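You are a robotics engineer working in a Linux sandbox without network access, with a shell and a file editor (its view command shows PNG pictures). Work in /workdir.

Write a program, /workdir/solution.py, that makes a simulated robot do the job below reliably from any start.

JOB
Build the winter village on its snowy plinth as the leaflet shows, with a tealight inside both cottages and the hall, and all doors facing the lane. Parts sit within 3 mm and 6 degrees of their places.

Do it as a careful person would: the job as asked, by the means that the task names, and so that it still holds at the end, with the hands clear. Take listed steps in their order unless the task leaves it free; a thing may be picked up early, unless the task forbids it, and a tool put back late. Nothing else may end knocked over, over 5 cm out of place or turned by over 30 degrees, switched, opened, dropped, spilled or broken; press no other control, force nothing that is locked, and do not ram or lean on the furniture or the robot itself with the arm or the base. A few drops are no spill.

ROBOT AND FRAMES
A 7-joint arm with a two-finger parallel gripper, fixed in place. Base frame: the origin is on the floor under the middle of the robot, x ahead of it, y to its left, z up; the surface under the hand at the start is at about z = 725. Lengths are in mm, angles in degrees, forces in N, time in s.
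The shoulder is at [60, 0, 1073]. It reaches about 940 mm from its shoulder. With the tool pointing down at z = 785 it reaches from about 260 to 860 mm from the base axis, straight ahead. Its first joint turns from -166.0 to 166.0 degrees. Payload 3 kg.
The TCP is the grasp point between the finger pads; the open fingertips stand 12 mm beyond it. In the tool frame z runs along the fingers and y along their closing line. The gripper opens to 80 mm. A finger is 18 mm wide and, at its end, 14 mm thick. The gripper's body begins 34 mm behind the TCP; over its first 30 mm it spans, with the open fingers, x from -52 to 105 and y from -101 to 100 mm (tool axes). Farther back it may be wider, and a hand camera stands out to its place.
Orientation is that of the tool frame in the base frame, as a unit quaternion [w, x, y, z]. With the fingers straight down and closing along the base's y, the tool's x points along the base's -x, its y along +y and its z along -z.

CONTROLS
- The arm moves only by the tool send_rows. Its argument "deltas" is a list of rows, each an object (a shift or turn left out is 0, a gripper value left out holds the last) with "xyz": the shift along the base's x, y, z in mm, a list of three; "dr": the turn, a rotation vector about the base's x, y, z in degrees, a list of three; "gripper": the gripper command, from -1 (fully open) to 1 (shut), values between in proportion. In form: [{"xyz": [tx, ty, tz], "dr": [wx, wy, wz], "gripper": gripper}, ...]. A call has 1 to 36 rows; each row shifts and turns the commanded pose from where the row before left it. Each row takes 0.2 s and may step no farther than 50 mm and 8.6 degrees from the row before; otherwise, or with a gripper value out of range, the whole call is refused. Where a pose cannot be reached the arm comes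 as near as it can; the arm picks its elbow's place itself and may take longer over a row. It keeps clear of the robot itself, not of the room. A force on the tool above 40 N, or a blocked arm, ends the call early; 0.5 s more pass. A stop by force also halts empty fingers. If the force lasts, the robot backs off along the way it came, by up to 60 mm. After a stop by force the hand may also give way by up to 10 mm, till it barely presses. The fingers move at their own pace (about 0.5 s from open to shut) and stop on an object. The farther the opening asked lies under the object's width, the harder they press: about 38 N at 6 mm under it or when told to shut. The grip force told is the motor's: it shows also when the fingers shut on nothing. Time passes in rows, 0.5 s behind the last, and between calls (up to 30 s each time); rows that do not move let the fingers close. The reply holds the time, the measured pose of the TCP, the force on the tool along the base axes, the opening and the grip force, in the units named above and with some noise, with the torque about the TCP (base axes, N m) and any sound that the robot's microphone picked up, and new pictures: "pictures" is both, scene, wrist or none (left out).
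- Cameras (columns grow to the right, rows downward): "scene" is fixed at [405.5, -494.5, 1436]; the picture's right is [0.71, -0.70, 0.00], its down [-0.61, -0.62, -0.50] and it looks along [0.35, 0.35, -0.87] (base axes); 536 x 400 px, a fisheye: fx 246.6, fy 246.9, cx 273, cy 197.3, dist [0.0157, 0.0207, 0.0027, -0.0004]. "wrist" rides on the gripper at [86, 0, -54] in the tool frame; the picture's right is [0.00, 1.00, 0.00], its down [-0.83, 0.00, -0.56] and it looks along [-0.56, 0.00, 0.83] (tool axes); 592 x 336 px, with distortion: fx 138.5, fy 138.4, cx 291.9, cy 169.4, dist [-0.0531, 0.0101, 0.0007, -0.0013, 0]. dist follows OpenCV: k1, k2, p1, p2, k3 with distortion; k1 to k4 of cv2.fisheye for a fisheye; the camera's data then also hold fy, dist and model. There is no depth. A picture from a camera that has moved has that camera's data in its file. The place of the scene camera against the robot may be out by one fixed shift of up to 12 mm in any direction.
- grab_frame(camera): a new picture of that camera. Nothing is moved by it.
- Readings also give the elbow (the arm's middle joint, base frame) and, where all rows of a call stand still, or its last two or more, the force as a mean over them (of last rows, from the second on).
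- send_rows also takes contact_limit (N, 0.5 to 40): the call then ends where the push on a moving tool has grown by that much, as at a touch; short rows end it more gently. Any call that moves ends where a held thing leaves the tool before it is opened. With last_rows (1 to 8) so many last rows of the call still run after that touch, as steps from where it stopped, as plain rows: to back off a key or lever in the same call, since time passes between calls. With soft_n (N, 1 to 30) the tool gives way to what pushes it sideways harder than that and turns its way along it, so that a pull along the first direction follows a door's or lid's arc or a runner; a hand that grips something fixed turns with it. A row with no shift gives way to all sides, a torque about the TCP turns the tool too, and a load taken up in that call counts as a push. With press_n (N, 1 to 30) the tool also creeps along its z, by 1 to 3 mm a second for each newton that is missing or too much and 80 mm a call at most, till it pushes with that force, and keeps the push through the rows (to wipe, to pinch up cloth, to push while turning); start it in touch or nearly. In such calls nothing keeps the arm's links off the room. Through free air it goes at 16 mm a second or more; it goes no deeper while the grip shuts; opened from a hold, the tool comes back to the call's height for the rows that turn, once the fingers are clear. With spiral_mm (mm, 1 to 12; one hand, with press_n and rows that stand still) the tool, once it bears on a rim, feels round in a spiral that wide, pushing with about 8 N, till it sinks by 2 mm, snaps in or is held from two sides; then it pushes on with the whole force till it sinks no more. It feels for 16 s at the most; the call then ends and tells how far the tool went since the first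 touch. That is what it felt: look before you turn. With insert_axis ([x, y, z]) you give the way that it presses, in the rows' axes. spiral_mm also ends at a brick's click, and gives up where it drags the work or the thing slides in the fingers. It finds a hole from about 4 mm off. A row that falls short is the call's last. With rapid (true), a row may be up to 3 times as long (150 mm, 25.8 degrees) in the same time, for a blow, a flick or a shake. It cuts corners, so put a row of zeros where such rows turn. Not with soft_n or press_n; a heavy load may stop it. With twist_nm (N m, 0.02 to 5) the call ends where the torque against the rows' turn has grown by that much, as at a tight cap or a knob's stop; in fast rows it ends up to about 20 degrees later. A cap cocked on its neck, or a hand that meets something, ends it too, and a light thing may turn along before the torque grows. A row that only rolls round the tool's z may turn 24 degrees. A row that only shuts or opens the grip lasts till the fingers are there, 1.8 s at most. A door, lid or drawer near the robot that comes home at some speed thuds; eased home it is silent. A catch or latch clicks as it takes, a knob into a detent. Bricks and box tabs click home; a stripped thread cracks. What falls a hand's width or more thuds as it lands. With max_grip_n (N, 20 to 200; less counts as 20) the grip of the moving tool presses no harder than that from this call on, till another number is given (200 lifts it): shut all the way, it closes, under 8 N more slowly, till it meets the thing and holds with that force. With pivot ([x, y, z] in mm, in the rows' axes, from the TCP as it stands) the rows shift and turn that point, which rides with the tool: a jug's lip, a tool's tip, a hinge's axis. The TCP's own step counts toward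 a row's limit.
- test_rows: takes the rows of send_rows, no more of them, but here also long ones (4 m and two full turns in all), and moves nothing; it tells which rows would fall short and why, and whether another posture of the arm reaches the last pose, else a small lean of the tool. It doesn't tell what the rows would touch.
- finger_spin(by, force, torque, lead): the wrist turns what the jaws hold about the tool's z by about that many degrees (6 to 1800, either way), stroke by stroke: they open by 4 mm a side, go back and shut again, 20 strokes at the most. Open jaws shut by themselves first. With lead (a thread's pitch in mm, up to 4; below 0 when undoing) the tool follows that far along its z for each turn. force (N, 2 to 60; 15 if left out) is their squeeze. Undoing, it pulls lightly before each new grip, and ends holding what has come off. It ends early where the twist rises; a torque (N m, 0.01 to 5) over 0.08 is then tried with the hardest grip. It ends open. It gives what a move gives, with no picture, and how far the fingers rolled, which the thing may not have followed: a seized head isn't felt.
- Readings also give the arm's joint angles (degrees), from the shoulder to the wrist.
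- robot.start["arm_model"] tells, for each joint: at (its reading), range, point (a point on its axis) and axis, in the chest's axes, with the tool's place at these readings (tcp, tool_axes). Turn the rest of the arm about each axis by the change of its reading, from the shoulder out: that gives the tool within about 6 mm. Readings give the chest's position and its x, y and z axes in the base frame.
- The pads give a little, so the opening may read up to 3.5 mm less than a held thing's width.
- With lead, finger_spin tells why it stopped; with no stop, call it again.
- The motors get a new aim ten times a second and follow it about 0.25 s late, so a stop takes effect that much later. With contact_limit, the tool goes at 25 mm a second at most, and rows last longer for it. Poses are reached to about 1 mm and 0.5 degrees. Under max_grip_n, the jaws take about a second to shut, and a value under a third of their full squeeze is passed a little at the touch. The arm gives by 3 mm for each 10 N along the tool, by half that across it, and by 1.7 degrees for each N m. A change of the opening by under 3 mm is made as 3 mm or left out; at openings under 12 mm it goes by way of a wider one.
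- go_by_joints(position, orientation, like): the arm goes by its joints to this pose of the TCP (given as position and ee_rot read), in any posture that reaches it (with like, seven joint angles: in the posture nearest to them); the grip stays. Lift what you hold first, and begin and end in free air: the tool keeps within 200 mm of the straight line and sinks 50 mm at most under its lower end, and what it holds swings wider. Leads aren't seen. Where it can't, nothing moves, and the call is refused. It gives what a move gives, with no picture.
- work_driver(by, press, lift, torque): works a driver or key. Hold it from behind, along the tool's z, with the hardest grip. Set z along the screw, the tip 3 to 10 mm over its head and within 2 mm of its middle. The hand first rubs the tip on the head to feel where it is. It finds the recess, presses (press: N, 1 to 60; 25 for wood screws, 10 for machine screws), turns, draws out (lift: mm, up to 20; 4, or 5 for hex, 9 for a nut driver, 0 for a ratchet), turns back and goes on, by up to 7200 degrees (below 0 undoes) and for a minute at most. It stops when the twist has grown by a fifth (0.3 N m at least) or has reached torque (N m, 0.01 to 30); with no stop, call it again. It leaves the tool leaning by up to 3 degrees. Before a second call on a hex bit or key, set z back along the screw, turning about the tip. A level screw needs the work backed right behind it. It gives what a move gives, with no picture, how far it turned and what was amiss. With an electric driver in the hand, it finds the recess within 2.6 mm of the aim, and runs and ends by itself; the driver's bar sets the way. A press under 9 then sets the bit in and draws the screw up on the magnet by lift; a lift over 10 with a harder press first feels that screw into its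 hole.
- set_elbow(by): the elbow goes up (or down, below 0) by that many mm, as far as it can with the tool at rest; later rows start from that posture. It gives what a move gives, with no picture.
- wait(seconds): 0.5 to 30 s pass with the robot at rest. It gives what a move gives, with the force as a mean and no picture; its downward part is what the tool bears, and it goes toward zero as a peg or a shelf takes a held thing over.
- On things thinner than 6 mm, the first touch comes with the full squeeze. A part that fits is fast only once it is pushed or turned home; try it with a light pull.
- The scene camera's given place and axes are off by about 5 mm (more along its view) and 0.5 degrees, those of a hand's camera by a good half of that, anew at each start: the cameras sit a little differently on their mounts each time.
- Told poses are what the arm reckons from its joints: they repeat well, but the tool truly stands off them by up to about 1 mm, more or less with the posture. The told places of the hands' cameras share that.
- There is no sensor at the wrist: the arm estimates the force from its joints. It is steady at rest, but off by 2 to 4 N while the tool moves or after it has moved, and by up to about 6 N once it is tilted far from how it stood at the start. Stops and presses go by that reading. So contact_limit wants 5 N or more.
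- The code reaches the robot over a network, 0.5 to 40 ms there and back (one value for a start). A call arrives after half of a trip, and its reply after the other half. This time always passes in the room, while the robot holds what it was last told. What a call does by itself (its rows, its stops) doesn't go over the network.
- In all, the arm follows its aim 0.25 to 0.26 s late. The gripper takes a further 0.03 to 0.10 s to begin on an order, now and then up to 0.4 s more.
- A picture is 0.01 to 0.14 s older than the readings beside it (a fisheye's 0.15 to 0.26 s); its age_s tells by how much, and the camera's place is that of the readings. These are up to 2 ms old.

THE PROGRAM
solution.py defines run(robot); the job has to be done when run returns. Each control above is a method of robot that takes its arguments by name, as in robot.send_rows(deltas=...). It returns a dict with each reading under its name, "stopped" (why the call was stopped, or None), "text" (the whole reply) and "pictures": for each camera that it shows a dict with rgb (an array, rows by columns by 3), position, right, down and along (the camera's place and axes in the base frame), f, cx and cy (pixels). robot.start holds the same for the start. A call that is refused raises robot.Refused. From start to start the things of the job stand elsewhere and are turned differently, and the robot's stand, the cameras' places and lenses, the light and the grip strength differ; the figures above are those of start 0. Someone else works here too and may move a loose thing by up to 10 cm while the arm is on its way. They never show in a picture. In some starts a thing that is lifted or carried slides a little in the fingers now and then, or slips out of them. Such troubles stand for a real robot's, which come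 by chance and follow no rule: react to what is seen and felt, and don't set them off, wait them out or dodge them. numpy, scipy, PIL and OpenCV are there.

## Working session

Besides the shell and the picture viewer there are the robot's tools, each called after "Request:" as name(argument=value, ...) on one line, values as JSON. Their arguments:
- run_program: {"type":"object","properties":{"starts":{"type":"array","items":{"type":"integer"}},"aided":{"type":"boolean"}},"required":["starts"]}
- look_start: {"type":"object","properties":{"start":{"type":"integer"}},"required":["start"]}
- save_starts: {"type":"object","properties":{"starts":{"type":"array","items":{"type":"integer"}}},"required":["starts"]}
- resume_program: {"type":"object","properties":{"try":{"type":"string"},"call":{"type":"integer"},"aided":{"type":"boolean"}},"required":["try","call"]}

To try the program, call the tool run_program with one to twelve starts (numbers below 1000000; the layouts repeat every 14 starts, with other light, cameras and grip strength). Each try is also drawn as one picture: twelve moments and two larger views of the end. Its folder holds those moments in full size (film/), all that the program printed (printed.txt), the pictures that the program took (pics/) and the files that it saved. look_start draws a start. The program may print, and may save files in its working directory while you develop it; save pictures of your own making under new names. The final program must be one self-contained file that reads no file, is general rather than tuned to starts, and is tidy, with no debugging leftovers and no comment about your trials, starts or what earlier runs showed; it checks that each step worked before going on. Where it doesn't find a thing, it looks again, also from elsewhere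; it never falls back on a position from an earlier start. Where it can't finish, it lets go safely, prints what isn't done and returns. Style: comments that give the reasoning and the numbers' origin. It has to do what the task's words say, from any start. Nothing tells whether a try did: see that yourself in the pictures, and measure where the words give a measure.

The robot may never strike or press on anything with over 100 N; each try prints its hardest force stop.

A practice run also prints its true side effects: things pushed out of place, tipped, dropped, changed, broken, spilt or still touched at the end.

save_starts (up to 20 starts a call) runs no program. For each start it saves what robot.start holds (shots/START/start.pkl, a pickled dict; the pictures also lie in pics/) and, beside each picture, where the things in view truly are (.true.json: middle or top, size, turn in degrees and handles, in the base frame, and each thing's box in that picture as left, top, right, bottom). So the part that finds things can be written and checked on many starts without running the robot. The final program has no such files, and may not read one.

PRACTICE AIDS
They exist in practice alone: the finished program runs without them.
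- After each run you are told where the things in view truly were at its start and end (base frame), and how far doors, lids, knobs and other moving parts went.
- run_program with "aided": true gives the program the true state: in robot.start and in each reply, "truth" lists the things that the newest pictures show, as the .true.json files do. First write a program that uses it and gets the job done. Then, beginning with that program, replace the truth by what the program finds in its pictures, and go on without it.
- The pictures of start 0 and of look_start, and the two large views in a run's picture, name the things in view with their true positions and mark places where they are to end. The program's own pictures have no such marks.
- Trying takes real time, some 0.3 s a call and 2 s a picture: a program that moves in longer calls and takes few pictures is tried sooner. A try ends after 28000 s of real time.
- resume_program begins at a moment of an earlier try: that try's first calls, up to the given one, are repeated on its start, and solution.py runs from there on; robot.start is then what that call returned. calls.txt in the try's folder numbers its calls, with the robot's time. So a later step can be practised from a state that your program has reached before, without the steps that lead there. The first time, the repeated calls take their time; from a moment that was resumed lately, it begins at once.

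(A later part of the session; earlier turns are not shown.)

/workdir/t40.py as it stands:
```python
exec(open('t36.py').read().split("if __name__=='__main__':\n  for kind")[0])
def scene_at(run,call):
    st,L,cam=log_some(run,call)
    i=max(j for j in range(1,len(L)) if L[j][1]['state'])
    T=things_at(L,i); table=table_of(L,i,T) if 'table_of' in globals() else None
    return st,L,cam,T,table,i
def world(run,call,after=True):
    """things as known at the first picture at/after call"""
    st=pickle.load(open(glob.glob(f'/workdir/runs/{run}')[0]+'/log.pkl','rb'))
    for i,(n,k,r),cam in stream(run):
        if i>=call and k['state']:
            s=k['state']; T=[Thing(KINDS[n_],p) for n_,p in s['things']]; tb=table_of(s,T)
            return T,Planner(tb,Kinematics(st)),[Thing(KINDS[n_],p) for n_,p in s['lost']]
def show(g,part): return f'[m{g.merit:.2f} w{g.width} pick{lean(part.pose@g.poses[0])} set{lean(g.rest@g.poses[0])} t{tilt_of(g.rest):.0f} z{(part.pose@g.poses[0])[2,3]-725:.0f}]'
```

Request:
run_program(starts=[72,73,74,75,76,77], aided=false)

```text
start 72: the program ran to its end; ended at 1029 s after 622 calls; force stops 0; side effects: none; picture: runs/035_start72/film.png
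truly, at the start (base frame, mm): snowy plinth middle [392.0, -93.0, 736.0], turned 97.0 degrees; battery tealight middle [662.0, 42.0, 743.0], turned -67.0 degrees; red cottage middle [372.0, -421.0, 756.0], turned 96.0 degrees; short snowy roof middle [588.0, -627.0, 754.0], turned 124.0 degrees; battery tealight middle [618.0, -71.0, 743.0], turned 142.0 degrees; cream church hall middle [383.0, 416.0, 756.0], turned 144.0 degrees; long snowy roof middle [413.0, 281.0, 755.0], turned -26.0 degrees; battery tealight middle [661.0, -231.0, 743.0], turned 43.0 degrees; blue cottage middle [584.0, 152.0, 756.0], turned -20.0 degrees; short snowy roof middle [670.0, -442.0, 754.0], turned 91.0 degrees; cream church tower middle [576.0, 374.0, 769.0], turned -59.0 degrees; brown belfry middle [296.0, 219.0, 744.0], turned 158.0 degrees; teal spire middle [531.0, 265.0, 756.0], turned 60.0 degrees; green wooden fir middle [544.0, -393.0, 762.0], turned -76.0 degrees; green wooden fir middle [454.0, -512.0, 762.0], turned -179.0 degrees; green wooden fir middle [564.0, -169.0, 762.0], turned 60.0 degrees
truly, at the end (base frame, mm): snowy plinth middle [392.0, -93.0, 736.0], turned 97.0 degrees; red cottage middle [373.0, -262.0, 771.0], turned 97.0 degrees; short snowy roof middle [331.0, 70.0, 824.0], turned 97.0 degrees; cream church hall middle [339.0, -66.0, 771.0], turned 97.0 degrees; long snowy roof middle [339.0, -66.0, 825.0], turned 98.0 degrees; blue cottage middle [331.0, 69.0, 771.0], turned 97.0 degrees; short snowy roof middle [374.0, -262.0, 824.0], turned 97.0 degrees; cream church tower middle [351.0, -161.0, 784.0], turned 97.0 degrees; brown belfry middle [350.0, -161.0, 840.0], turned 97.0 degrees; teal spire middle [349.0, -160.0, 884.0], turned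 7.0 degrees; green wooden fir middle [398.0, 17.0, 777.0], turned -84.0 degrees; green wooden fir middle [430.0, 99.0, 777.0], turned 158.0 degrees; green wooden fir middle [478.0, -274.0, 777.0], turned 142.0 degrees; black lamp post middle [468.0, -203.0, 777.0], turned 155.0 degrees; black lamp post middle [450.0, -9.0, 777.0], turned 156.0 degrees; brown picket fence middle [459.0, -120.0, 759.0], turned 97.0 degrees

start 73: the program ran to its end; ended at 1008 s after 595 calls; force stops 0; side effects: none; picture: runs/035_start73/film.png
truly, at the start (base frame, mm): snowy plinth middle [391.0, -161.0, 736.0], turned 87.0 degrees; battery tealight middle [629.0, -44.0, 743.0], turned 17.0 degrees; red cottage middle [642.0, -633.0, 756.0], turned -21.0 degrees; short snowy roof middle [336.0, -564.0, 754.0], turned -26.0 degrees; battery tealight middle [583.0, -125.0, 743.0], turned 174.0 degrees; cream church hall middle [312.0, 224.0, 756.0], turned 31.0 degrees; long snowy roof middle [478.0, 163.0, 755.0], turned -61.0 degrees; battery tealight middle [587.0, -342.0, 743.0], turned -122.0 degrees; blue cottage middle [679.0, 285.0, 756.0], turned 82.0 degrees; short snowy roof middle [414.0, -675.0, 754.0], turned 89.0 degrees; cream church tower middle [316.0, 350.0, 769.0], turned 3.0 degrees; brown belfry middle [610.0, 59.0, 744.0], turned -127.0 degrees; teal spire middle [567.0, 337.0, 756.0], turned -14.0 degrees; green wooden fir middle [641.0, -439.0, 762.0], turned -22.0 degrees; green wooden fir middle [594.0, -537.0, 762.0], turned -91.0 degrees; green wooden fir middle [718.0, -542.0, 762.0], turned 166.0 degrees
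truly, at the end (base frame, mm): snowy plinth middle [391.0, -161.0, 736.0], turned 87.0 degrees; red cottage middle [344.0, -325.0, 771.0], turned 87.0 degrees; short snowy roof middle [358.0, 7.0, 824.0], turned -93.0 degrees; cream church hall middle [343.0, -126.0, 771.0], turned 87.0 degrees; long snowy roof middle [343.0, -126.0, 825.0], turned 87.0 degrees; blue cottage middle [358.0, 8.0, 771.0], turned 87.0 degrees; short snowy roof middle [344.0, -325.0, 824.0], turned 87.0 degrees; cream church tower middle [338.0, -221.0, 784.0], turned 87.0 degrees; brown belfry middle [338.0, -222.0, 840.0], turned 178.0 degrees; teal spire middle [338.0, -221.0, 884.0], turned -93.0 degrees; green wooden fir middle [415.0, -55.0, 777.0], turned -55.0 degrees; green wooden fir middle [444.0, -354.0, 777.0], turned 12.0 degrees; green wooden fir middle [461.0, 20.0, 777.0], turned -1.0 degrees; black lamp post middle [462.0, -89.0, 777.0], turned -125.0 degrees; black lamp post middle [447.0, -282.0, 777.0], turned -15.0 degrees; brown picket fence middle [451.0, -200.0, 759.0], turned 87.0 degrees

start 74: the program ran to its end; ended at 859 s after 544 calls; force stops 0; side effects: none; picture: runs/035_start74/film.png
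truly, at the start (base frame, mm): snowy plinth middle [511.0, -100.0, 736.0], turned -90.0 degrees; battery tealight middle [688.0, -105.0, 743.0], turned 36.0 degrees; red cottage middle [528.0, -398.0, 756.0], turned -58.0 degrees; short snowy roof middle [739.0, -398.0, 754.0], turned 158.0 degrees; battery tealight middle [670.0, -31.0, 743.0], turned 10.0 degrees; cream church hall middle [353.0, 286.0, 756.0], turned -82.0 degrees; long snowy roof middle [757.0, 248.0, 755.0], turned 60.0 degrees; battery tealight middle [664.0, -261.0, 743.0], turned 118.0 degrees; blue cottage middle [675.0, 69.0, 756.0], turned -180.0 degrees; short snowy roof middle [368.0, -510.0, 754.0], turned 138.0 degrees; cream church tower middle [359.0, 1.0, 769.0], turned -119.0 degrees; brown belfry middle [530.0, 270.0, 744.0], turned 4.0 degrees; teal spire middle [485.0, 333.0, 756.0], turned 92.0 degrees; green wooden fir middle [431.0, -380.0, 762.0], turned 24.0 degrees; green wooden fir middle [639.0, -452.0, 762.0], turned 144.0 degrees; green wooden fir middle [557.0, -502.0, 762.0], turned -150.0 degrees
truly, at the end (base frame, mm): snowy plinth middle [511.0, -100.0, 736.0], turned -90.0 degrees; red cottage middle [551.0, 65.0, 771.0], turned -90.0 degrees; short snowy roof middle [552.0, 65.0, 824.0], turned 90.0 degrees; cream church hall middle [561.0, -135.0, 771.0], turned -90.0 degrees; long snowy roof middle [561.0, -135.0, 825.0], turned 90.0 degrees; blue cottage middle [551.0, -268.0, 771.0], turned -90.0 degrees; short snowy roof middle [550.0, -267.0, 824.0], turned 90.0 degrees; cream church tower middle [561.0, -38.0, 784.0], turned -90.0 degrees; brown belfry middle [560.0, -37.0, 840.0], turned -90.0 degrees; teal spire middle [561.0, -37.0, 884.0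], turned 90.0 degrees; green wooden fir middle [491.0, -208.0, 777.0], turned 18.0 degrees; green wooden fir middle [449.0, -284.0, 777.0], turned -155.0 degrees; green wooden fir middle [448.0, 91.0, 777.0], turned -179.0 degrees; black lamp post middle [448.0, 18.0, 777.0], turned -128.0 degrees; black lamp post middle [443.0, -175.0, 777.0], turned -168.0 degrees; brown picket fence middle [449.0, -65.0, 759.0], turned 90.0 degrees

start 75: the program ran to its end; ended at 911 s after 511 calls; force stops 0; side effects: none; picture: runs/035_start75/film.png
truly, at the start (base frame, mm): snowy plinth middle [503.0, 291.0, 736.0], turned -45.0 degrees; battery tealight middle [657.0, 383.0, 743.0], turned 135.0 degrees; red cottage middle [790.0, -141.0, 756.0], turned -145.0 degrees; short snowy roof middle [742.0, 65.0, 754.0], turned 102.0 degrees; battery tealight middle [781.0, 256.0, 743.0], turned -50.0 degrees; cream church hall middle [192.0, 396.0, 756.0], turned 107.0 degrees; long snowy roof middle [285.0, 503.0, 755.0], turned 76.0 degrees; battery tealight middle [727.0, 305.0, 743.0], turned 11.0 degrees; blue cottage middle [313.0, 676.0, 756.0], turned -163.0 degrees; short snowy roof middle [656.0, -89.0, 754.0], turned -90.0 degrees; cream church tower middle [223.0, 736.0, 769.0], turned 48.0 degrees; brown belfry middle [158.0, 549.0, 744.0], turned 176.0 degrees; teal spire middle [245.0, 628.0, 756.0], turned 43.0 degrees; green wooden fir middle [921.0, 182.0, 762.0], turned 52.0 degrees; green wooden fir middle [848.0, -25.0, 762.0], turned 39.0 degrees; green wooden fir middle [904.0, 43.0, 762.0], turned -58.0 degrees
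truly, at the end (base frame, mm): snowy plinth middle [503.0, 291.0, 736.0], turned -45.0 degrees; red cottage middle [414.0, 436.0, 771.0], turned -45.0 degrees; short snowy roof middle [650.0, 200.0, 824.0], turned 135.0 degrees; cream church hall middle [562.0, 302.0, 771.0], turned -45.0 degrees; long snowy roof middle [562.0, 302.0, 825.0], turned 135.0 degrees; blue cottage middle [650.0, 200.0, 771.0], turned -45.0 degrees; short snowy roof middle [415.0, 436.0, 824.0], turned -45.0 degrees; cream church tower middle [493.0, 370.0, 784.0], turned -45.0 degrees; brown belfry middle [493.0, 370.0, 840.0], turned 135.0 degrees; teal spire middle [493.0, 371.0, 884.0], turned -45.0 degrees; green wooden fir middle [589.0, 117.0, 777.0], turned 111.0 degrees; green wooden fir middle [325.0, 381.0, 777.0], turned 9.0 degrees; green wooden fir middle [565.0, 199.0, 777.0], turned -44.0 degrees; black lamp post middle [507.0, 189.0, 777.0], turned -27.0 degrees; black lamp post middle [375.0, 330.0, 777.0], turned -19.0 degrees; brown picket fence middle [434.0, 271.0, 759.0], turned -45.0 degrees

start 76: the program ran to its end; ended at 1107 s after 621 calls; force stops 0; side effects: none; picture: runs/035_start76/film.png
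truly, at the start (base frame, mm): snowy plinth middle [461.0, 309.0, 736.0], turned -51.0 degrees; battery tealight middle [553.0, 446.0, 743.0], turned -27.0 degrees; red cottage middle [823.0, -33.0, 756.0], turned -77.0 degrees; short snowy roof middle [698.0, 132.0, 754.0], turned 129.0 degrees; battery tealight middle [662.0, 424.0, 743.0], turned -139.0 degrees; cream church hall middle [129.0, 471.0, 756.0], turned -155.0 degrees; long snowy roof middle [254.0, 553.0, 755.0], turned -42.0 degrees; battery tealight middle [889.0, 139.0, 743.0], turned 70.0 degrees; blue cottage middle [299.0, 694.0, 756.0], turned -82.0 degrees; short snowy roof middle [678.0, -95.0, 754.0], turned -142.0 degrees; cream church tower middle [155.0, 623.0, 769.0], turned -178.0 degrees; brown belfry middle [280.0, 798.0, 744.0], turned 50.0 degrees; teal spire middle [335.0, 591.0, 756.0], turned 155.0 degrees; green wooden fir middle [781.0, 170.0, 762.0], turned 160.0 degrees; green wooden fir middle [602.0, 57.0, 762.0], turned 74.0 degrees; green wooden fir middle [730.0, -10.0, 762.0], turned 54.0 degrees
truly, at the end (base frame, mm): snowy plinth middle [461.0, 309.0, 736.0], turned -51.0 degrees; red cottage middle [387.0, 462.0, 771.0], turned -50.0 degrees; short snowy roof middle [387.0, 462.0, 824.0], turned 129.0 degrees; cream church hall middle [521.0, 314.0, 771.0], turned -51.0 degrees; long snowy roof middle [521.0, 315.0, 825.0], turned -52.0 degrees; blue cottage middle [598.0, 205.0, 771.0], turned -51.0 degrees; short snowy roof middle [599.0, 205.0, 824.0], turned -51.0 degrees; cream church tower middle [460.0, 389.0, 784.0], turned -51.0 degrees; brown belfry middle [461.0, 389.0, 840.0], turned 38.0 degrees; teal spire middle [461.0, 388.0, 884.0],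 turned 38.0 degrees; green wooden fir middle [514.0, 213.0, 777.0], turned 123.0 degrees; green wooden fir middle [530.0, 127.0, 777.0], turned 128.0 degrees; green wooden fir middle [293.0, 417.0, 777.0], turned 18.0 degrees; black lamp post middle [456.0, 207.0, 777.0], turned -141.0 degrees; black lamp post middle [339.0, 362.0, 777.0], turned 25.0 degrees; brown picket fence middle [392.0, 297.0, 759.0], turned 129.0 degrees

start 77: the program ran to its end; ended at 883 s after 552 calls; force stops 0; side effects: none; picture: runs/035_start77/film.png
truly, at the start (base frame, mm): snowy plinth middle [484.0, 259.0, 736.0], turned -45.0 degrees; battery tealight middle [240.0, 623.0, 743.0], turned 121.0 degrees; red cottage middle [946.0, 54.0, 756.0], turned -147.0 degrees; short snowy roof middle [827.0, 219.0, 754.0], turned 48.0 degrees; battery tealight middle [737.0, 124.0, 743.0], turned -13.0 degrees; cream church hall middle [272.0, 220.0, 756.0], turned 158.0 degrees; long snowy roof middle [416.0, 706.0, 755.0], turned -18.0 degrees; battery tealight middle [545.0, 418.0, 743.0], turned 35.0 degrees; blue cottage middle [308.0, 471.0, 756.0], turned 136.0 degrees; short snowy roof middle [659.0, -98.0, 754.0], turned 78.0 degrees; brown belfry middle [178.0, 386.0, 744.0], turned 105.0 degrees; teal spire middle [193.0, 470.0, 756.0], turned -96.0 degrees; green wooden fir middle [405.0, 65.0, 762.0], turned -153.0 degrees; green wooden fir middle [650.0, 306.0, 762.0], turned 156.0 degrees; green wooden fir middle [729.0, -45.0, 762.0], turned 151.0 degrees; black lamp post middle [749.0, 256.0, 763.0], turned 7.0 degrees
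truly, at the end (base frame, mm): snowy plinth middle [484.0, 259.0, 736.0], turned -45.0 degrees; red cottage middle [395.0, 403.0, 771.0], turned -44.0 degrees; short snowy roof middle [632.0, 170.0, 824.0], turned -44.0 degrees; cream church hall middle [543.0, 271.0, 771.0], turned -45.0 degrees; long snowy roof middle [543.0, 272.0, 825.0], turned 135.0 degrees; blue cottage middle [632.0, 170.0, 771.0], turned -45.0 degrees; short snowy roof middle [396.0, 403.0, 824.0], turned 136.0 degrees; cream church tower middle [476.0, 338.0, 784.0], turned -44.0 degrees; brown belfry middle [476.0, 338.0, 840.0], turned 46.0 degrees; teal spire middle [476.0, 338.0, 884.0], turned -134.0 degrees; green wooden fir middle [546.0, 168.0, 777.0], turned 178.0 degrees; green wooden fir middle [572.0, 85.0, 777.0], turned 37.0 degrees; green wooden fir middle [304.0, 348.0, 777.0], turned 121.0 degrees; black lamp post middle [356.0, 296.0, 777.0], turned -23.0 degrees; black lamp post middle [490.0, 158.0, 778.0], turned 113.0 degrees; brown picket fence middle [415.0, 239.0, 759.0], turned 136.0 degrees
```

```bash
cd /workdir && for d in runs/035_*; do echo $d; cat $d/printed.txt; done; ls runs/035_start72 runs/035_start72/film; cat chk.py
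```

```text
runs/035_start72
runs/035_start73
runs/035_start74
runs/035_start75
runs/035_start76
runs/035_start77
runs/035_start72:
calls.txt
film
film.png
pics
printed.txt
solution.py

runs/035_start72/film:
00_0s.png
01_36s.png
02_77s.png
03_130s.png
04_184s.png
05_235s.png
06_338s.png
07_419s.png
08_590s.png
09_818s.png
10_911s.png
11_1029s.png
import sys; WHICH=sys.argv[1]
exec(open('t40.py').read())
NAMES={'snowy plinth':PLINTH,'battery tealight':TEALIGHT,'red cottage':RED,'blue cottage':BLUE,'short snowy roof':SHORT_ROOF,'long snowy roof':LONG_ROOF,'cream church hall':HALL,'cream church tower':TOWER,'brown belfry':BELFRY,'teal spire':SPIRE,'green wooden fir':FIR,'black lamp post':LAMP,'brown picket fence':FENCE}
for d in sorted(glob.glob(f'runs/{WHICH}*')):
    last={}; pl=None
    for i,(n,k,r),cam in stream(d.split('/')[-1]):
        for t in r.get('truth',[]) if r['pictures'] else []:
            if t['name']=='snowy plinth': pl=t
        if pl and r['pictures']:
            P=frame(pl['centre'],pl['yaw'])
            for t in r.get('truth',[]):
                kind=NAMES.get(t['name']); c=carry(invert(P),t['centre'])
                for s in STEPS:
                    if s.kind is kind and np.hypot(c[0]-s.x,c[1]-s.y)<8:
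                        per=360 if kind.front else kind.period
                        last[s.name]=(np.hypot(c[0]-s.x,c[1]-s.y),t['centre'][2],t['tilt'],((t['yaw']-pl['yaw']+per/2)%per-per/2) if per else 0,i)
    print(d,len(last),'max off %.1f'%max(v[0] for v in last.values()),'tilt',max(v[2] for v in last.values()),'yaw %.1f'%max(abs(v[3]) for v in last.values()),[(k,v[1],v[2]) for k,v in last.items() if v[2]>1 or 'lamp' in k or 'tealight' in k])
```

View /workdir/runs/035_start72/film.png

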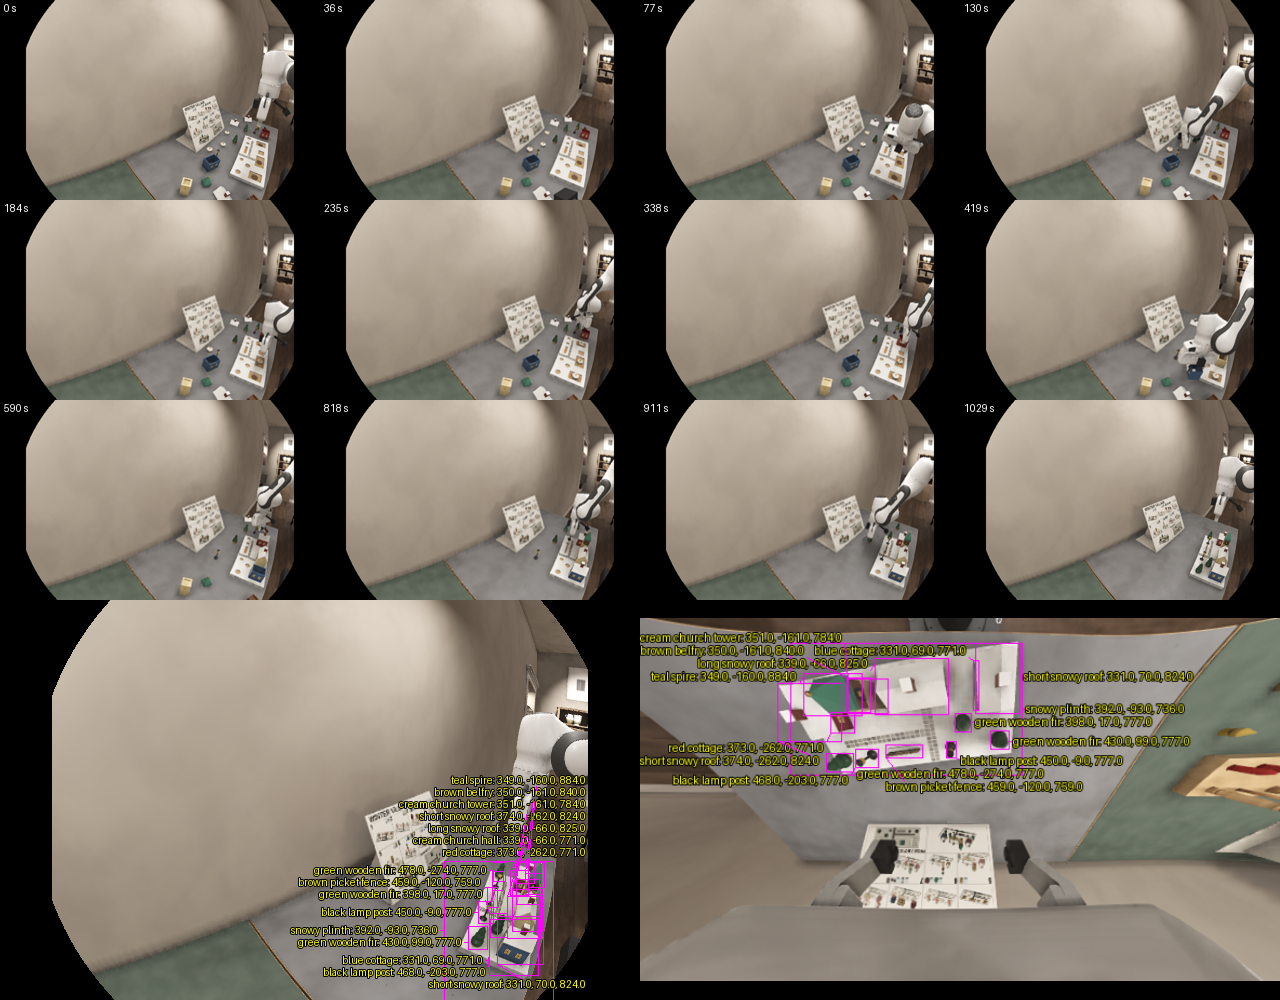

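```bash
cd /workdir && ls runs/035_start72/pics | wc -l; ls runs/035_start72/pics | head -8; cat runs/035_start72/pics/$(ls runs/035_start72/pics | grep json | sed -n 20p); head -30 runs/035_start72/calls.txt | cut -c1-200
```

```text
306
000_scene.json
000_scene.png
000_wrist.json
000_wrist.png
003_wrist.json
003_wrist.png
006_wrist.json
006_wrist.png
{"position": [543.8, -113.6, 898.6], "right": [-0.5007, 0.8655, 0.0003], "down": [0.7158, 0.414, 0.5623], "along": [0.4865, 0.2818, -0.8269], "f": 138.5, "cx": 291.9, "cy": 169.4, "fy": 138.4, "dist": [-0.0531, 0.0101, 0.0007, -0.0013, 0], "model": "radial", "age_s": 0.045}1 0.9 s send_rows
2 3.6 s go_by_joints
3 4.4 s send_rows
4 6.7 s go_by_joints
5 8.2 s send_rows
6 10.0 s go_by_joints
7 10.7 s send_rows
8 13.0 s go_by_joints
9 13.8 s send_rows
10 15.3 s go_by_joints
11 16.8 s send_rows
12 18.4 s go_by_joints
13 19.1 s send_rows
14 23.9 s go_by_joints
15 24.6 s send_rows
16 26.9 s go_by_joints
17 28.4 s send_rows
18 30.1 s go_by_joints
19 30.8 s send_rows
20 32.4 s go_by_joints
21 33.1 s send_rows
22 34.9 s go_by_joints
23 35.6 s send_rows
24 37.9 s go_by_joints
25 39.4 s send_rows
26 58.9 s send_rows
27 62.4 s send_rows
28 63.5 s go_by_joints
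29 64.5 s go_by_joints
30 65.5 s go_by_joints
```

```bash
cd /workdir && cat src/70_scene.py
```

```text
# ---------------------------------------------------------------------------- keeping an eye on

SURE_EDGES = 0.6        # of a part's edges, 0.4 to 0.9 are found where it is, and up to 0.5 where it is not
DOOR_SHOWS = 0.45       # about halfway between a plain wall's sign and a front's
FOUND = 0.55            # a found part makes 0.7 to 1.3; the best of many wrong poses up to 0.5
SWEEP_TURNS = (0, 60, -25)      # of the hand, so that each sweep sees the table from other sides
OVERHEAD = 325.0        # the TCP's height over the table from which it clears the leaflet


class Scene:
    """Keeps track of where everything is, and takes the hand round it."""

    def __init__(self, arm):
        self.arm = arm
        self.table = self.plinth = self.planner = self.hold = None
        self.loose, self.built = [], {}
        self.lost = []          # parts that have left their last known pose
        self.unfound = []       # those, and the ones sought in vain: they may still be about where they were
        self.strayed = set()    # parts that were found again, and may be upside down
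        self.sightings = {}     # for each loose part, views of it since it last moved
        self.sweeps = collections.defaultdict(lambda: iter(SWEEP_TURNS))    # those left for each kind
        self.chance = np.random.default_rng(0)

    @property
    def things(self):
        return [self.plinth, *self.table.leaflet, *self.built.values(), *self.loose]

    def others(self, part):
        return [thing for thing in self.things if thing is not part]

    @property
    def level(self):
        return self.plinth.pose[2, 3]

    @property
    def unknown_height(self):
        """How high a part may stand that is not accounted for."""
        return max([0] + [PLINTH_TOP + 2 * kind.shape.size for kind in self.missing()])

    @property
    def floor(self):
        """Loose parts may be moved, so the empty hand keeps over the tallest of them wherever it stands."""
        return self.level + max(40, self.unknown_height, *(part.shape.high[2] for part in self.loose))

    def seat(self, step):
        if step.on:
            support = self.seated(STEP_NAMED[step.on])
            return raised(support.pose, support.shape.high[2] - step.kind.depth)
        return self.plinth.pose @ frame([step.x, step.y, PLINTH_TOP - step.kind.depth])

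    def seated(self, step):
        """A step's part as it stands, or else as it will."""
        return self.built.get(step.name) or Thing(step.kind, self.seat(step))

    def open_steps(self):
        """The steps that are not done and have something to stand on."""
        return [step for step in STEPS if step.name not in self.built and (step.on is None or step.on in self.built)]

    def village(self, steps):
        """All but the loose parts, as it will be after some steps."""
        return [self.plinth, *self.table.leaflet,
                *(self.seated(step) for step in STEPS if step in steps or step.name in self.built)]

    def village_before(self, kind):
        """All but the loose parts, as it will be when the last part of a kind has its turn."""
        turns = [index for index, step in enumerate(STEPS) if step.kind is kind and step.name not in self.built]
        return self.village(STEPS[:max(turns, default=0)])

    def shut_in_by(self, step):
        """The parts for other steps that the hand could no longer take after this one."""
        village = self.village([step])
        return [part for part in self.loose
                if part.kind is not step.kind and stands(part) and not self.planner.can_take(part, village)]

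    def add(self, part, views=()):
        self.loose.append(part)
        self.sightings[part] = list(views)
        self.unfound = [other for other in self.unfound if other is not part and other.kind in self.missing()]

    def remove(self, part):
        self.loose = [other for other in self.loose if other is not part]
        self.built = {name: other for name, other in self.built.items() if other is not part}
        self.sightings.pop(part, None)

    def stack(self, part):
        """A part and what is built on it, from the top down."""
        above = [self.built[step.name] for step in STEPS if step.name in self.built and self.built.get(step.on) is part]
        return [other for upper in above for other in self.stack(upper)] + [part]

    def lose(self, part):
        """Notes that a part has to be found again, like all that was built on it."""
        for other in self.stack(part):
            self.remove(other)
            self.lost.append(other)
            self.unfound.append(other)

    def hover(self, tool, part):
        """The pose straight over tool in which the hand stands clear above a part and all loose ones."""
        lowest = min(piece.bottom for piece in hand_at(tool, FULL_GAP))
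        return raised(tool, max(max(part.top, self.floor) + HEADROOM + 5 - lowest, 0))

    def travel(self, goal):
        """Takes the hand and what it holds to goal; tells whether there is a way."""
        load = self.hold and self.hold.load(goal)
        floor = self.level + self.unknown_height if load else self.floor
        route = self.planner.route(self.arm.aim, goal, self.arm.gap, self.things + self.unfound, floor, load)
        if route:
            self.arm.follow(route)
            self.arm.move(goal, contact_limit=2 * TOUCH)
        return bool(route)

    def look(self):
        view = self.arm.look()
        for part in self.loose:
            if part.distance_to(view.tool[:3, 3]) < 200:
                self.sightings[part] = self.sightings[part][-19:] + [view]
        return view

    def look_from(self, poses):
        """A list with the view from the first of poses that the hand gets to; empty if there is none."""
        for pose in poses:
            if (self.planner.room(pose, self.arm.gap, self.things + self.unfound) > 0.9
                    and self.planner.reaches(pose, self.things) and self.travel(pose)):
                return [self.look()]
        return []

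    def look_round(self, point, twists=(-125, -40, 40, 125)):
        """Views of a place from several sides, from as near as is safe."""
        kinematics, views = self.arm.kinematics, []
        azimuth, radius = kinematics.azimuth(point), np.linalg.norm((point - kinematics.shoulder)[:2])
        for twist in sorted(twists, key=lambda twist: twist * np.sign(-self.planner.twist(self.arm.aim))):
            # Where the place is out of reach, the hand stays nearer to the middle of the arm's range.
            views += self.look_from(
                tool_frame(carry(frame([*kinematics.shoulder[:2], self.floor], azimuth),
                                 [radius + np.clip(550 - radius, -pull, pull), 0, height]),
                           azimuth + twist + self.planner.untwisted)
                for pull in (0, 50, 100, 170, 250) for height in (40, 80, 120, 160))
        return views

    def rise(self):
        """Takes the hand up to where it is clear of everything."""
        if not self.planner or not self.travel(tool_frame([450, 0, TABLE + OVERHEAD], 0)):
            self.arm.move(raised(self.arm.aim, TABLE + OVERHEAD - self.arm.aim[2, 3]))

    def sweep(self, turn):
        """Views of all that the arm reaches: one pass near the robot, one farther out. turn varies them."""
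        arm, views = self.arm, []
        self.rise()
        stops = [(azimuth, 450, turn - 80) for azimuth in range(85, -66, -30)]
        stops += [(azimuth, 600, turn + 90) for azimuth in range(-45, 96, 28)]
        for azimuth, radius, twist in stops:
            place = carry(frame(arm.kinematics.shoulder, azimuth), [radius, 0, 0])
            pose = tool_frame([*place[:2], TABLE + OVERHEAD], azimuth + twist)
            joints = arm.kinematics.posture(pose)
            if joints is not None and arm.swing(pose, joints):
                views.append(arm.look())
        return views

    def survey(self, turn):
        """Finds the plinth, the mat, the leaflet and the parts, and calibrates the camera on the way."""
        self.planner, self.loose = None, []
        views = self.sweep(turn)
        self.plinth = Thing(PLINTH, find_plinth(views, TABLE))
        if fit(self.plinth, views, [8, 8, 1, 0.01, 0.01, 3], reaches=(5, 4, 3, 2, 1.3, 1.3), calibrate=True) < 0.5:
            raise Setback('the plinth is not to be seen')
        self.table = Table(self.plinth, views, self.arm.kinematics.shoulder)
        self.table.measure(views)
        if self.table.find_leaflet(views) < 0.2:
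            raise Setback('the leaflet is not to be seen')
        self.planner = Planner(self.table, self.arm.kinematics)
        self.take_stock([step.kind for step in STEPS], views)
        # Only close views from several sides and leans tell the camera's place from the plinth's.
        for side, twist, lean in ((-1, 170, 0), (-1, 90, -25), (0, 0, -35), (1, -80, -25), (1, -80, 15)):
            spot = carry(frame(self.plinth.pose[:3, 3], yaw_of(self.table.pose)), [110 * side, 0, 160])
            views += self.look_from([tool_frame(spot, self.arm.kinematics.azimuth(spot) + twist, lean)])
        fit(self.plinth, views, [2, 2, 2, 0.01, 0.01, 1], reaches=(3, 2, 1.3, 1.3, 1.3), calibrate=True)
        self.table.pose[2, 3] = self.level
        self.planner = Planner(self.table, self.arm.kinematics)
        for part in self.loose:
            part.pose[2, 3] = self.level
            self.table.merit(part, views, self.things)
        self.take_stock(self.missing(), views)

    def missing(self):
        """The kinds of the parts that are neither built, nor held, nor known to lie somewhere."""
        known = collections.Counter(thing.kind for thing in self.things + ([self.hold.part] if self.hold else []))
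        return list((collections.Counter(step.kind for step in STEPS) - known).elements())

    def take_stock(self, kinds, views):
        """Seeks parts that stand on the mat."""
        for part in self.table.find_parts(kinds, views, self.things):
            self.add(part, views)

    def showing(self, part, views, share=0.5):
        """Those of the views that show such a share of a part from near enough to judge."""
        return [view for view in views if np.linalg.norm(part.middle - view.pose[:3, 3]) < 300
                and in_sight(view, part, self.things) > share]

    def review(self, views):
        """Counts as lost those parts that the views would show if they were still in their place."""
        for part in [*self.built.values(), *self.loose]:
            others, shown = self.others(part), self.showing(part, views)
            if not shown or part in self.lost:
                continue
            trial = Thing(part.kind, part.pose)
            edges = fit(trial, shown, freedom(part, 3, 4), others, reaches=(4, 3, 2, 1.3))
            # With half of the colour's gain added, a part makes over 0.4 and an empty place under 0.15.
            if (edges < SURE_EDGES
                    and edges + Clues(self.table, shown, part.kind, others).colour_gain(trial.pose) / 2 < 0.27):
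                self.lose(part)
            elif edges > 0.5 and trial.distance_to(part.middle) > 3 and part in self.loose:
                part.pose = trial.pose

    def check_seats(self, views):
        """Counts as lost those built parts that stand askew or on the rim of their seat, 7 mm too high."""
        for part in list(self.built.values()):
            others, shown = self.others(part), self.showing(part, views, 0.3)
            if shown and part not in self.lost:
                seated = fit(Thing(part.kind, part.pose), shown, upright(part.kind, 1, 1), others)
                trials = [Thing(part.kind, raised(part.pose, height)) for height in (0, 4)]
                shares = [fit(trial, shown, [3, 3, 3, 6, 6, 2], others, (5, 4, 3, 2, 1.3)) for trial in trials]
                # A free fit takes a seated part's corners up to 4 mm off, but then finds hardly more of its edges.
                if (np.linalg.norm(trials[np.argmax(shares)].corners - part.corners, axis=1).max() > 4.5
                        and max(shares) > seated + 0.09):
                    self.lose(part)

    def seek(self, lost, views, spots):
        """A lost part in the pose that best accounts for the views, and the share of its edges that they show."""
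        spots = spots[self.table.inside(spots) > 0]
        spots[:, 2] = self.table.ground(spots)
        clues = Clues(self.table, views, lost.kind, self.things)
        guesses = [lost.pose] + [self.seat(step) for step in self.open_steps() if step.kind is lost.kind]
        parts = [Thing(lost.kind, pose) for pose in (*guesses, *clues.seek(spots, guesses, self.chance))]
        shares = np.array([fit(part, views, [2, 2, 2, 4, 4, 4], self.things) for part in parts])
        merits = shares * clues.scores(np.array([part.pose for part in parts]))
        # Of poses that fit about alike, the last known one or a seat is the likeliest.
        merits[:len(guesses)] *= 1.3
        best = np.argmax(merits)
        return parts[best], shares[best] + clues.colour_gain(parts[best].pose) / 2

    def settle(self, part, before, views):
        """The pose of the likeliest of a found part's look-alikes, set on its level if it stands."""
        def likelihood(other):
            sign = part.kind.front and door_sign(other, views, self.things) or 0
            return 30 * max(sign - DOOR_SHOWS, 0) + np.trace(other.pose[:3, :3].T @ before.pose[:3, :3])

        part.pose = max(look_alikes(part, upside_down=True), key=likelihood).pose
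        if not part.kind.period:
            x, y, _ = part.pose[:3, 2]
            part.pose = frame(part.pose[:3, 3], np.degrees(np.arctan2(y, x)), tilt_of(part.pose))
        levels = [self.level + height for height in (0, WELL_FLOOR, RECESS_FLOOR, PLINTH_TOP)]
        levels += [self.seat(step)[2, 3] for step in self.open_steps() if step.kind is part.kind]
        level = min(levels, key=lambda level: abs(level - part.pose[2, 3]))
        if tilt_of(part.pose) < 5 and abs(level - part.pose[2, 3]) < 2.5:
            part.pose = frame([*part.middle[:2], level], yaw_of(part.pose))
            fit(part, views, upright(part.kind, 2, 3), self.things)
        return part.pose

    def find_near(self, lost):
        """Looks round the place of a lost part; tells whether it was found."""
        self.arm.open(FULL_GAP)
        hint = lost
        for _ in range(3):
            point, views = hint.middle, self.look_round(hint.middle)
            if not views:
                break
            # What fell may have knocked other parts over.
            self.review(views)
            # A part is moved by 100 mm at most, and seldom bounces farther.
            hint, merit = self.seek(hint, views, point + self.chance.normal(0, 70, (6000, 3)))
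            seen = sum(in_sight(view, hint, self.things) > 0.5 for view in views)
            if merit > FOUND and seen >= 2 and hint.distance_to(point) < 100:
                lost.pose = self.settle(hint, lost, views)
                self.add(lost, views)
                self.strayed.add(lost)
                self.sweeps.pop(lost.kind, None)
                return True
            # What shows only at the edge of the views is looked at from nearer.
            if merit < FOUND / 2 or hint.distance_to(point) < 40:
                break
        return False

    def search(self):
        """Seeks the lost parts, the largest first."""
        while self.lost:
            lost = max(self.lost, key=lambda part: part.shape.size)
            if not self.find_near(lost):
                self.search_table(lost)
            self.lost.remove(lost)

    def search_table(self, lost):
        """Seeks a part round a place and then on the whole table, each time from other sides."""
        turn = next(self.sweeps[lost.kind], None)
        if turn is None:
            return False
        if self.find_near(lost):
            return True
        spots = grid(self.table.pose, *self.table.size, 6).reshape(-1, 3)
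        return self.find_near(self.seek(lost, self.sweep(turn), spots)[0])

    def facing(self, part, walls):
        """Poses of the tool, not taken yet, with a free view of the front of one of a part's look-alikes."""
        for aside, (back, lean), wall in itertools.product((0, 35, -35), ((50, 0), (0, 0), (-40, 25)), walls):
            tool = (frame([*part.middle[:2], part.top], yaw_of(wall.pose) + aside)
                    @ tool_frame([0, part.shape.low[1] - back, 50], 90, lean))
            hidden = any(other.hides(front_spots(wall), carry(tool, CAMERA_PLACE), 3).any()
                         for other in self.others(part))
            if not hidden and all(np.abs(step_between(tool, view.tool)).max() > 5 for view in self.sightings[part]):
                yield tool

    def find_door(self, part):
        """Turns the pose of a part that stands to where its door is; tells whether it saw enough for that."""
        poses = look_alikes(part, upside_down=part in self.strayed)
        for _ in range(7):
            signs = {pose: door_sign(pose, self.sightings[part], self.others(part)) for pose in poses}
            least = max(DOOR_SHOWS, *((sign or 0) - 0.3 for sign in signs.values()))
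            doors = [pose for pose in poses if (signs[pose] or 0) > least]
            unseen = [pose for pose in poses if signs[pose] is None]
            if len(doors) == 1:
                break
            views = self.look_from(self.facing(part, doors or unseen))
            if not views:
                # Where only one wall cannot be looked at, the door has to be there.
                doors = doors or unseen
                break
            self.review(views)
            if self.lost:
                raise Setback('parts have been moved')
        if len(doors) == 1:
            part.pose = doors[0].pose
        return len(doors) == 1

    def register(self, views, others=()):
        """The correction that takes the built things to where views have them, as the arm stands now."""
        seen = Thing(PLINTH, self.plinth.pose)
        edges = fit(seen, views, [2, 2, 0.8, 0.1, 0.1, 0.4], [*self.others(self.plinth), *others], (4, 2.5, 1.5, 1.3))
        if edges < 0.3:
            self.find_plinth_again(views)
            raise Setback('the plinth was not where it had been')
        # The arm's and the camera's errors account for up to 2 mm. More means that the plinth has been pushed.
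        if np.linalg.norm((seen.corners - self.plinth.corners)[:, :2], axis=1).max() > 2.5:
            self.move_village(frame([*seen.pose[:2, 3], self.level], yaw_of(seen.pose)))
        return seen.pose @ invert(self.plinth.pose)

    def find_plinth_again(self, views):
        """Seeks the plinth from higher up."""
        for _ in range(2):
            self.arm.send(self.arm.rows_along([raised(self.arm.aim, 60)]))
            views = views + [self.arm.look()]
        pose = find_plinth(views, self.level)
        # Houses hide the recesses that tell its front from its back, and nobody turns it round.
        turn = 180 * (abs(wrap(yaw_of(pose) - yaw_of(self.plinth.pose))) > 90)
        trials = [Thing(PLINTH, start) for start in (self.plinth.pose, pose @ frame(yaw=turn))]
        shares = [fit(trial, views, upright(PLINTH, 8, 3), reaches=(5, 4, 3, 2, 1.3)) for trial in trials]
        if max(shares) > 0.25:
            self.move_village(trials[np.argmax(shares)].pose)

    def move_village(self, pose):
        """Notes a new pose of the plinth, which has taken along what is built on it."""
        shift = pose @ invert(self.plinth.pose)
        for thing in (self.plinth, *self.built.values()):
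            thing.pose = shift @ thing.pose
```

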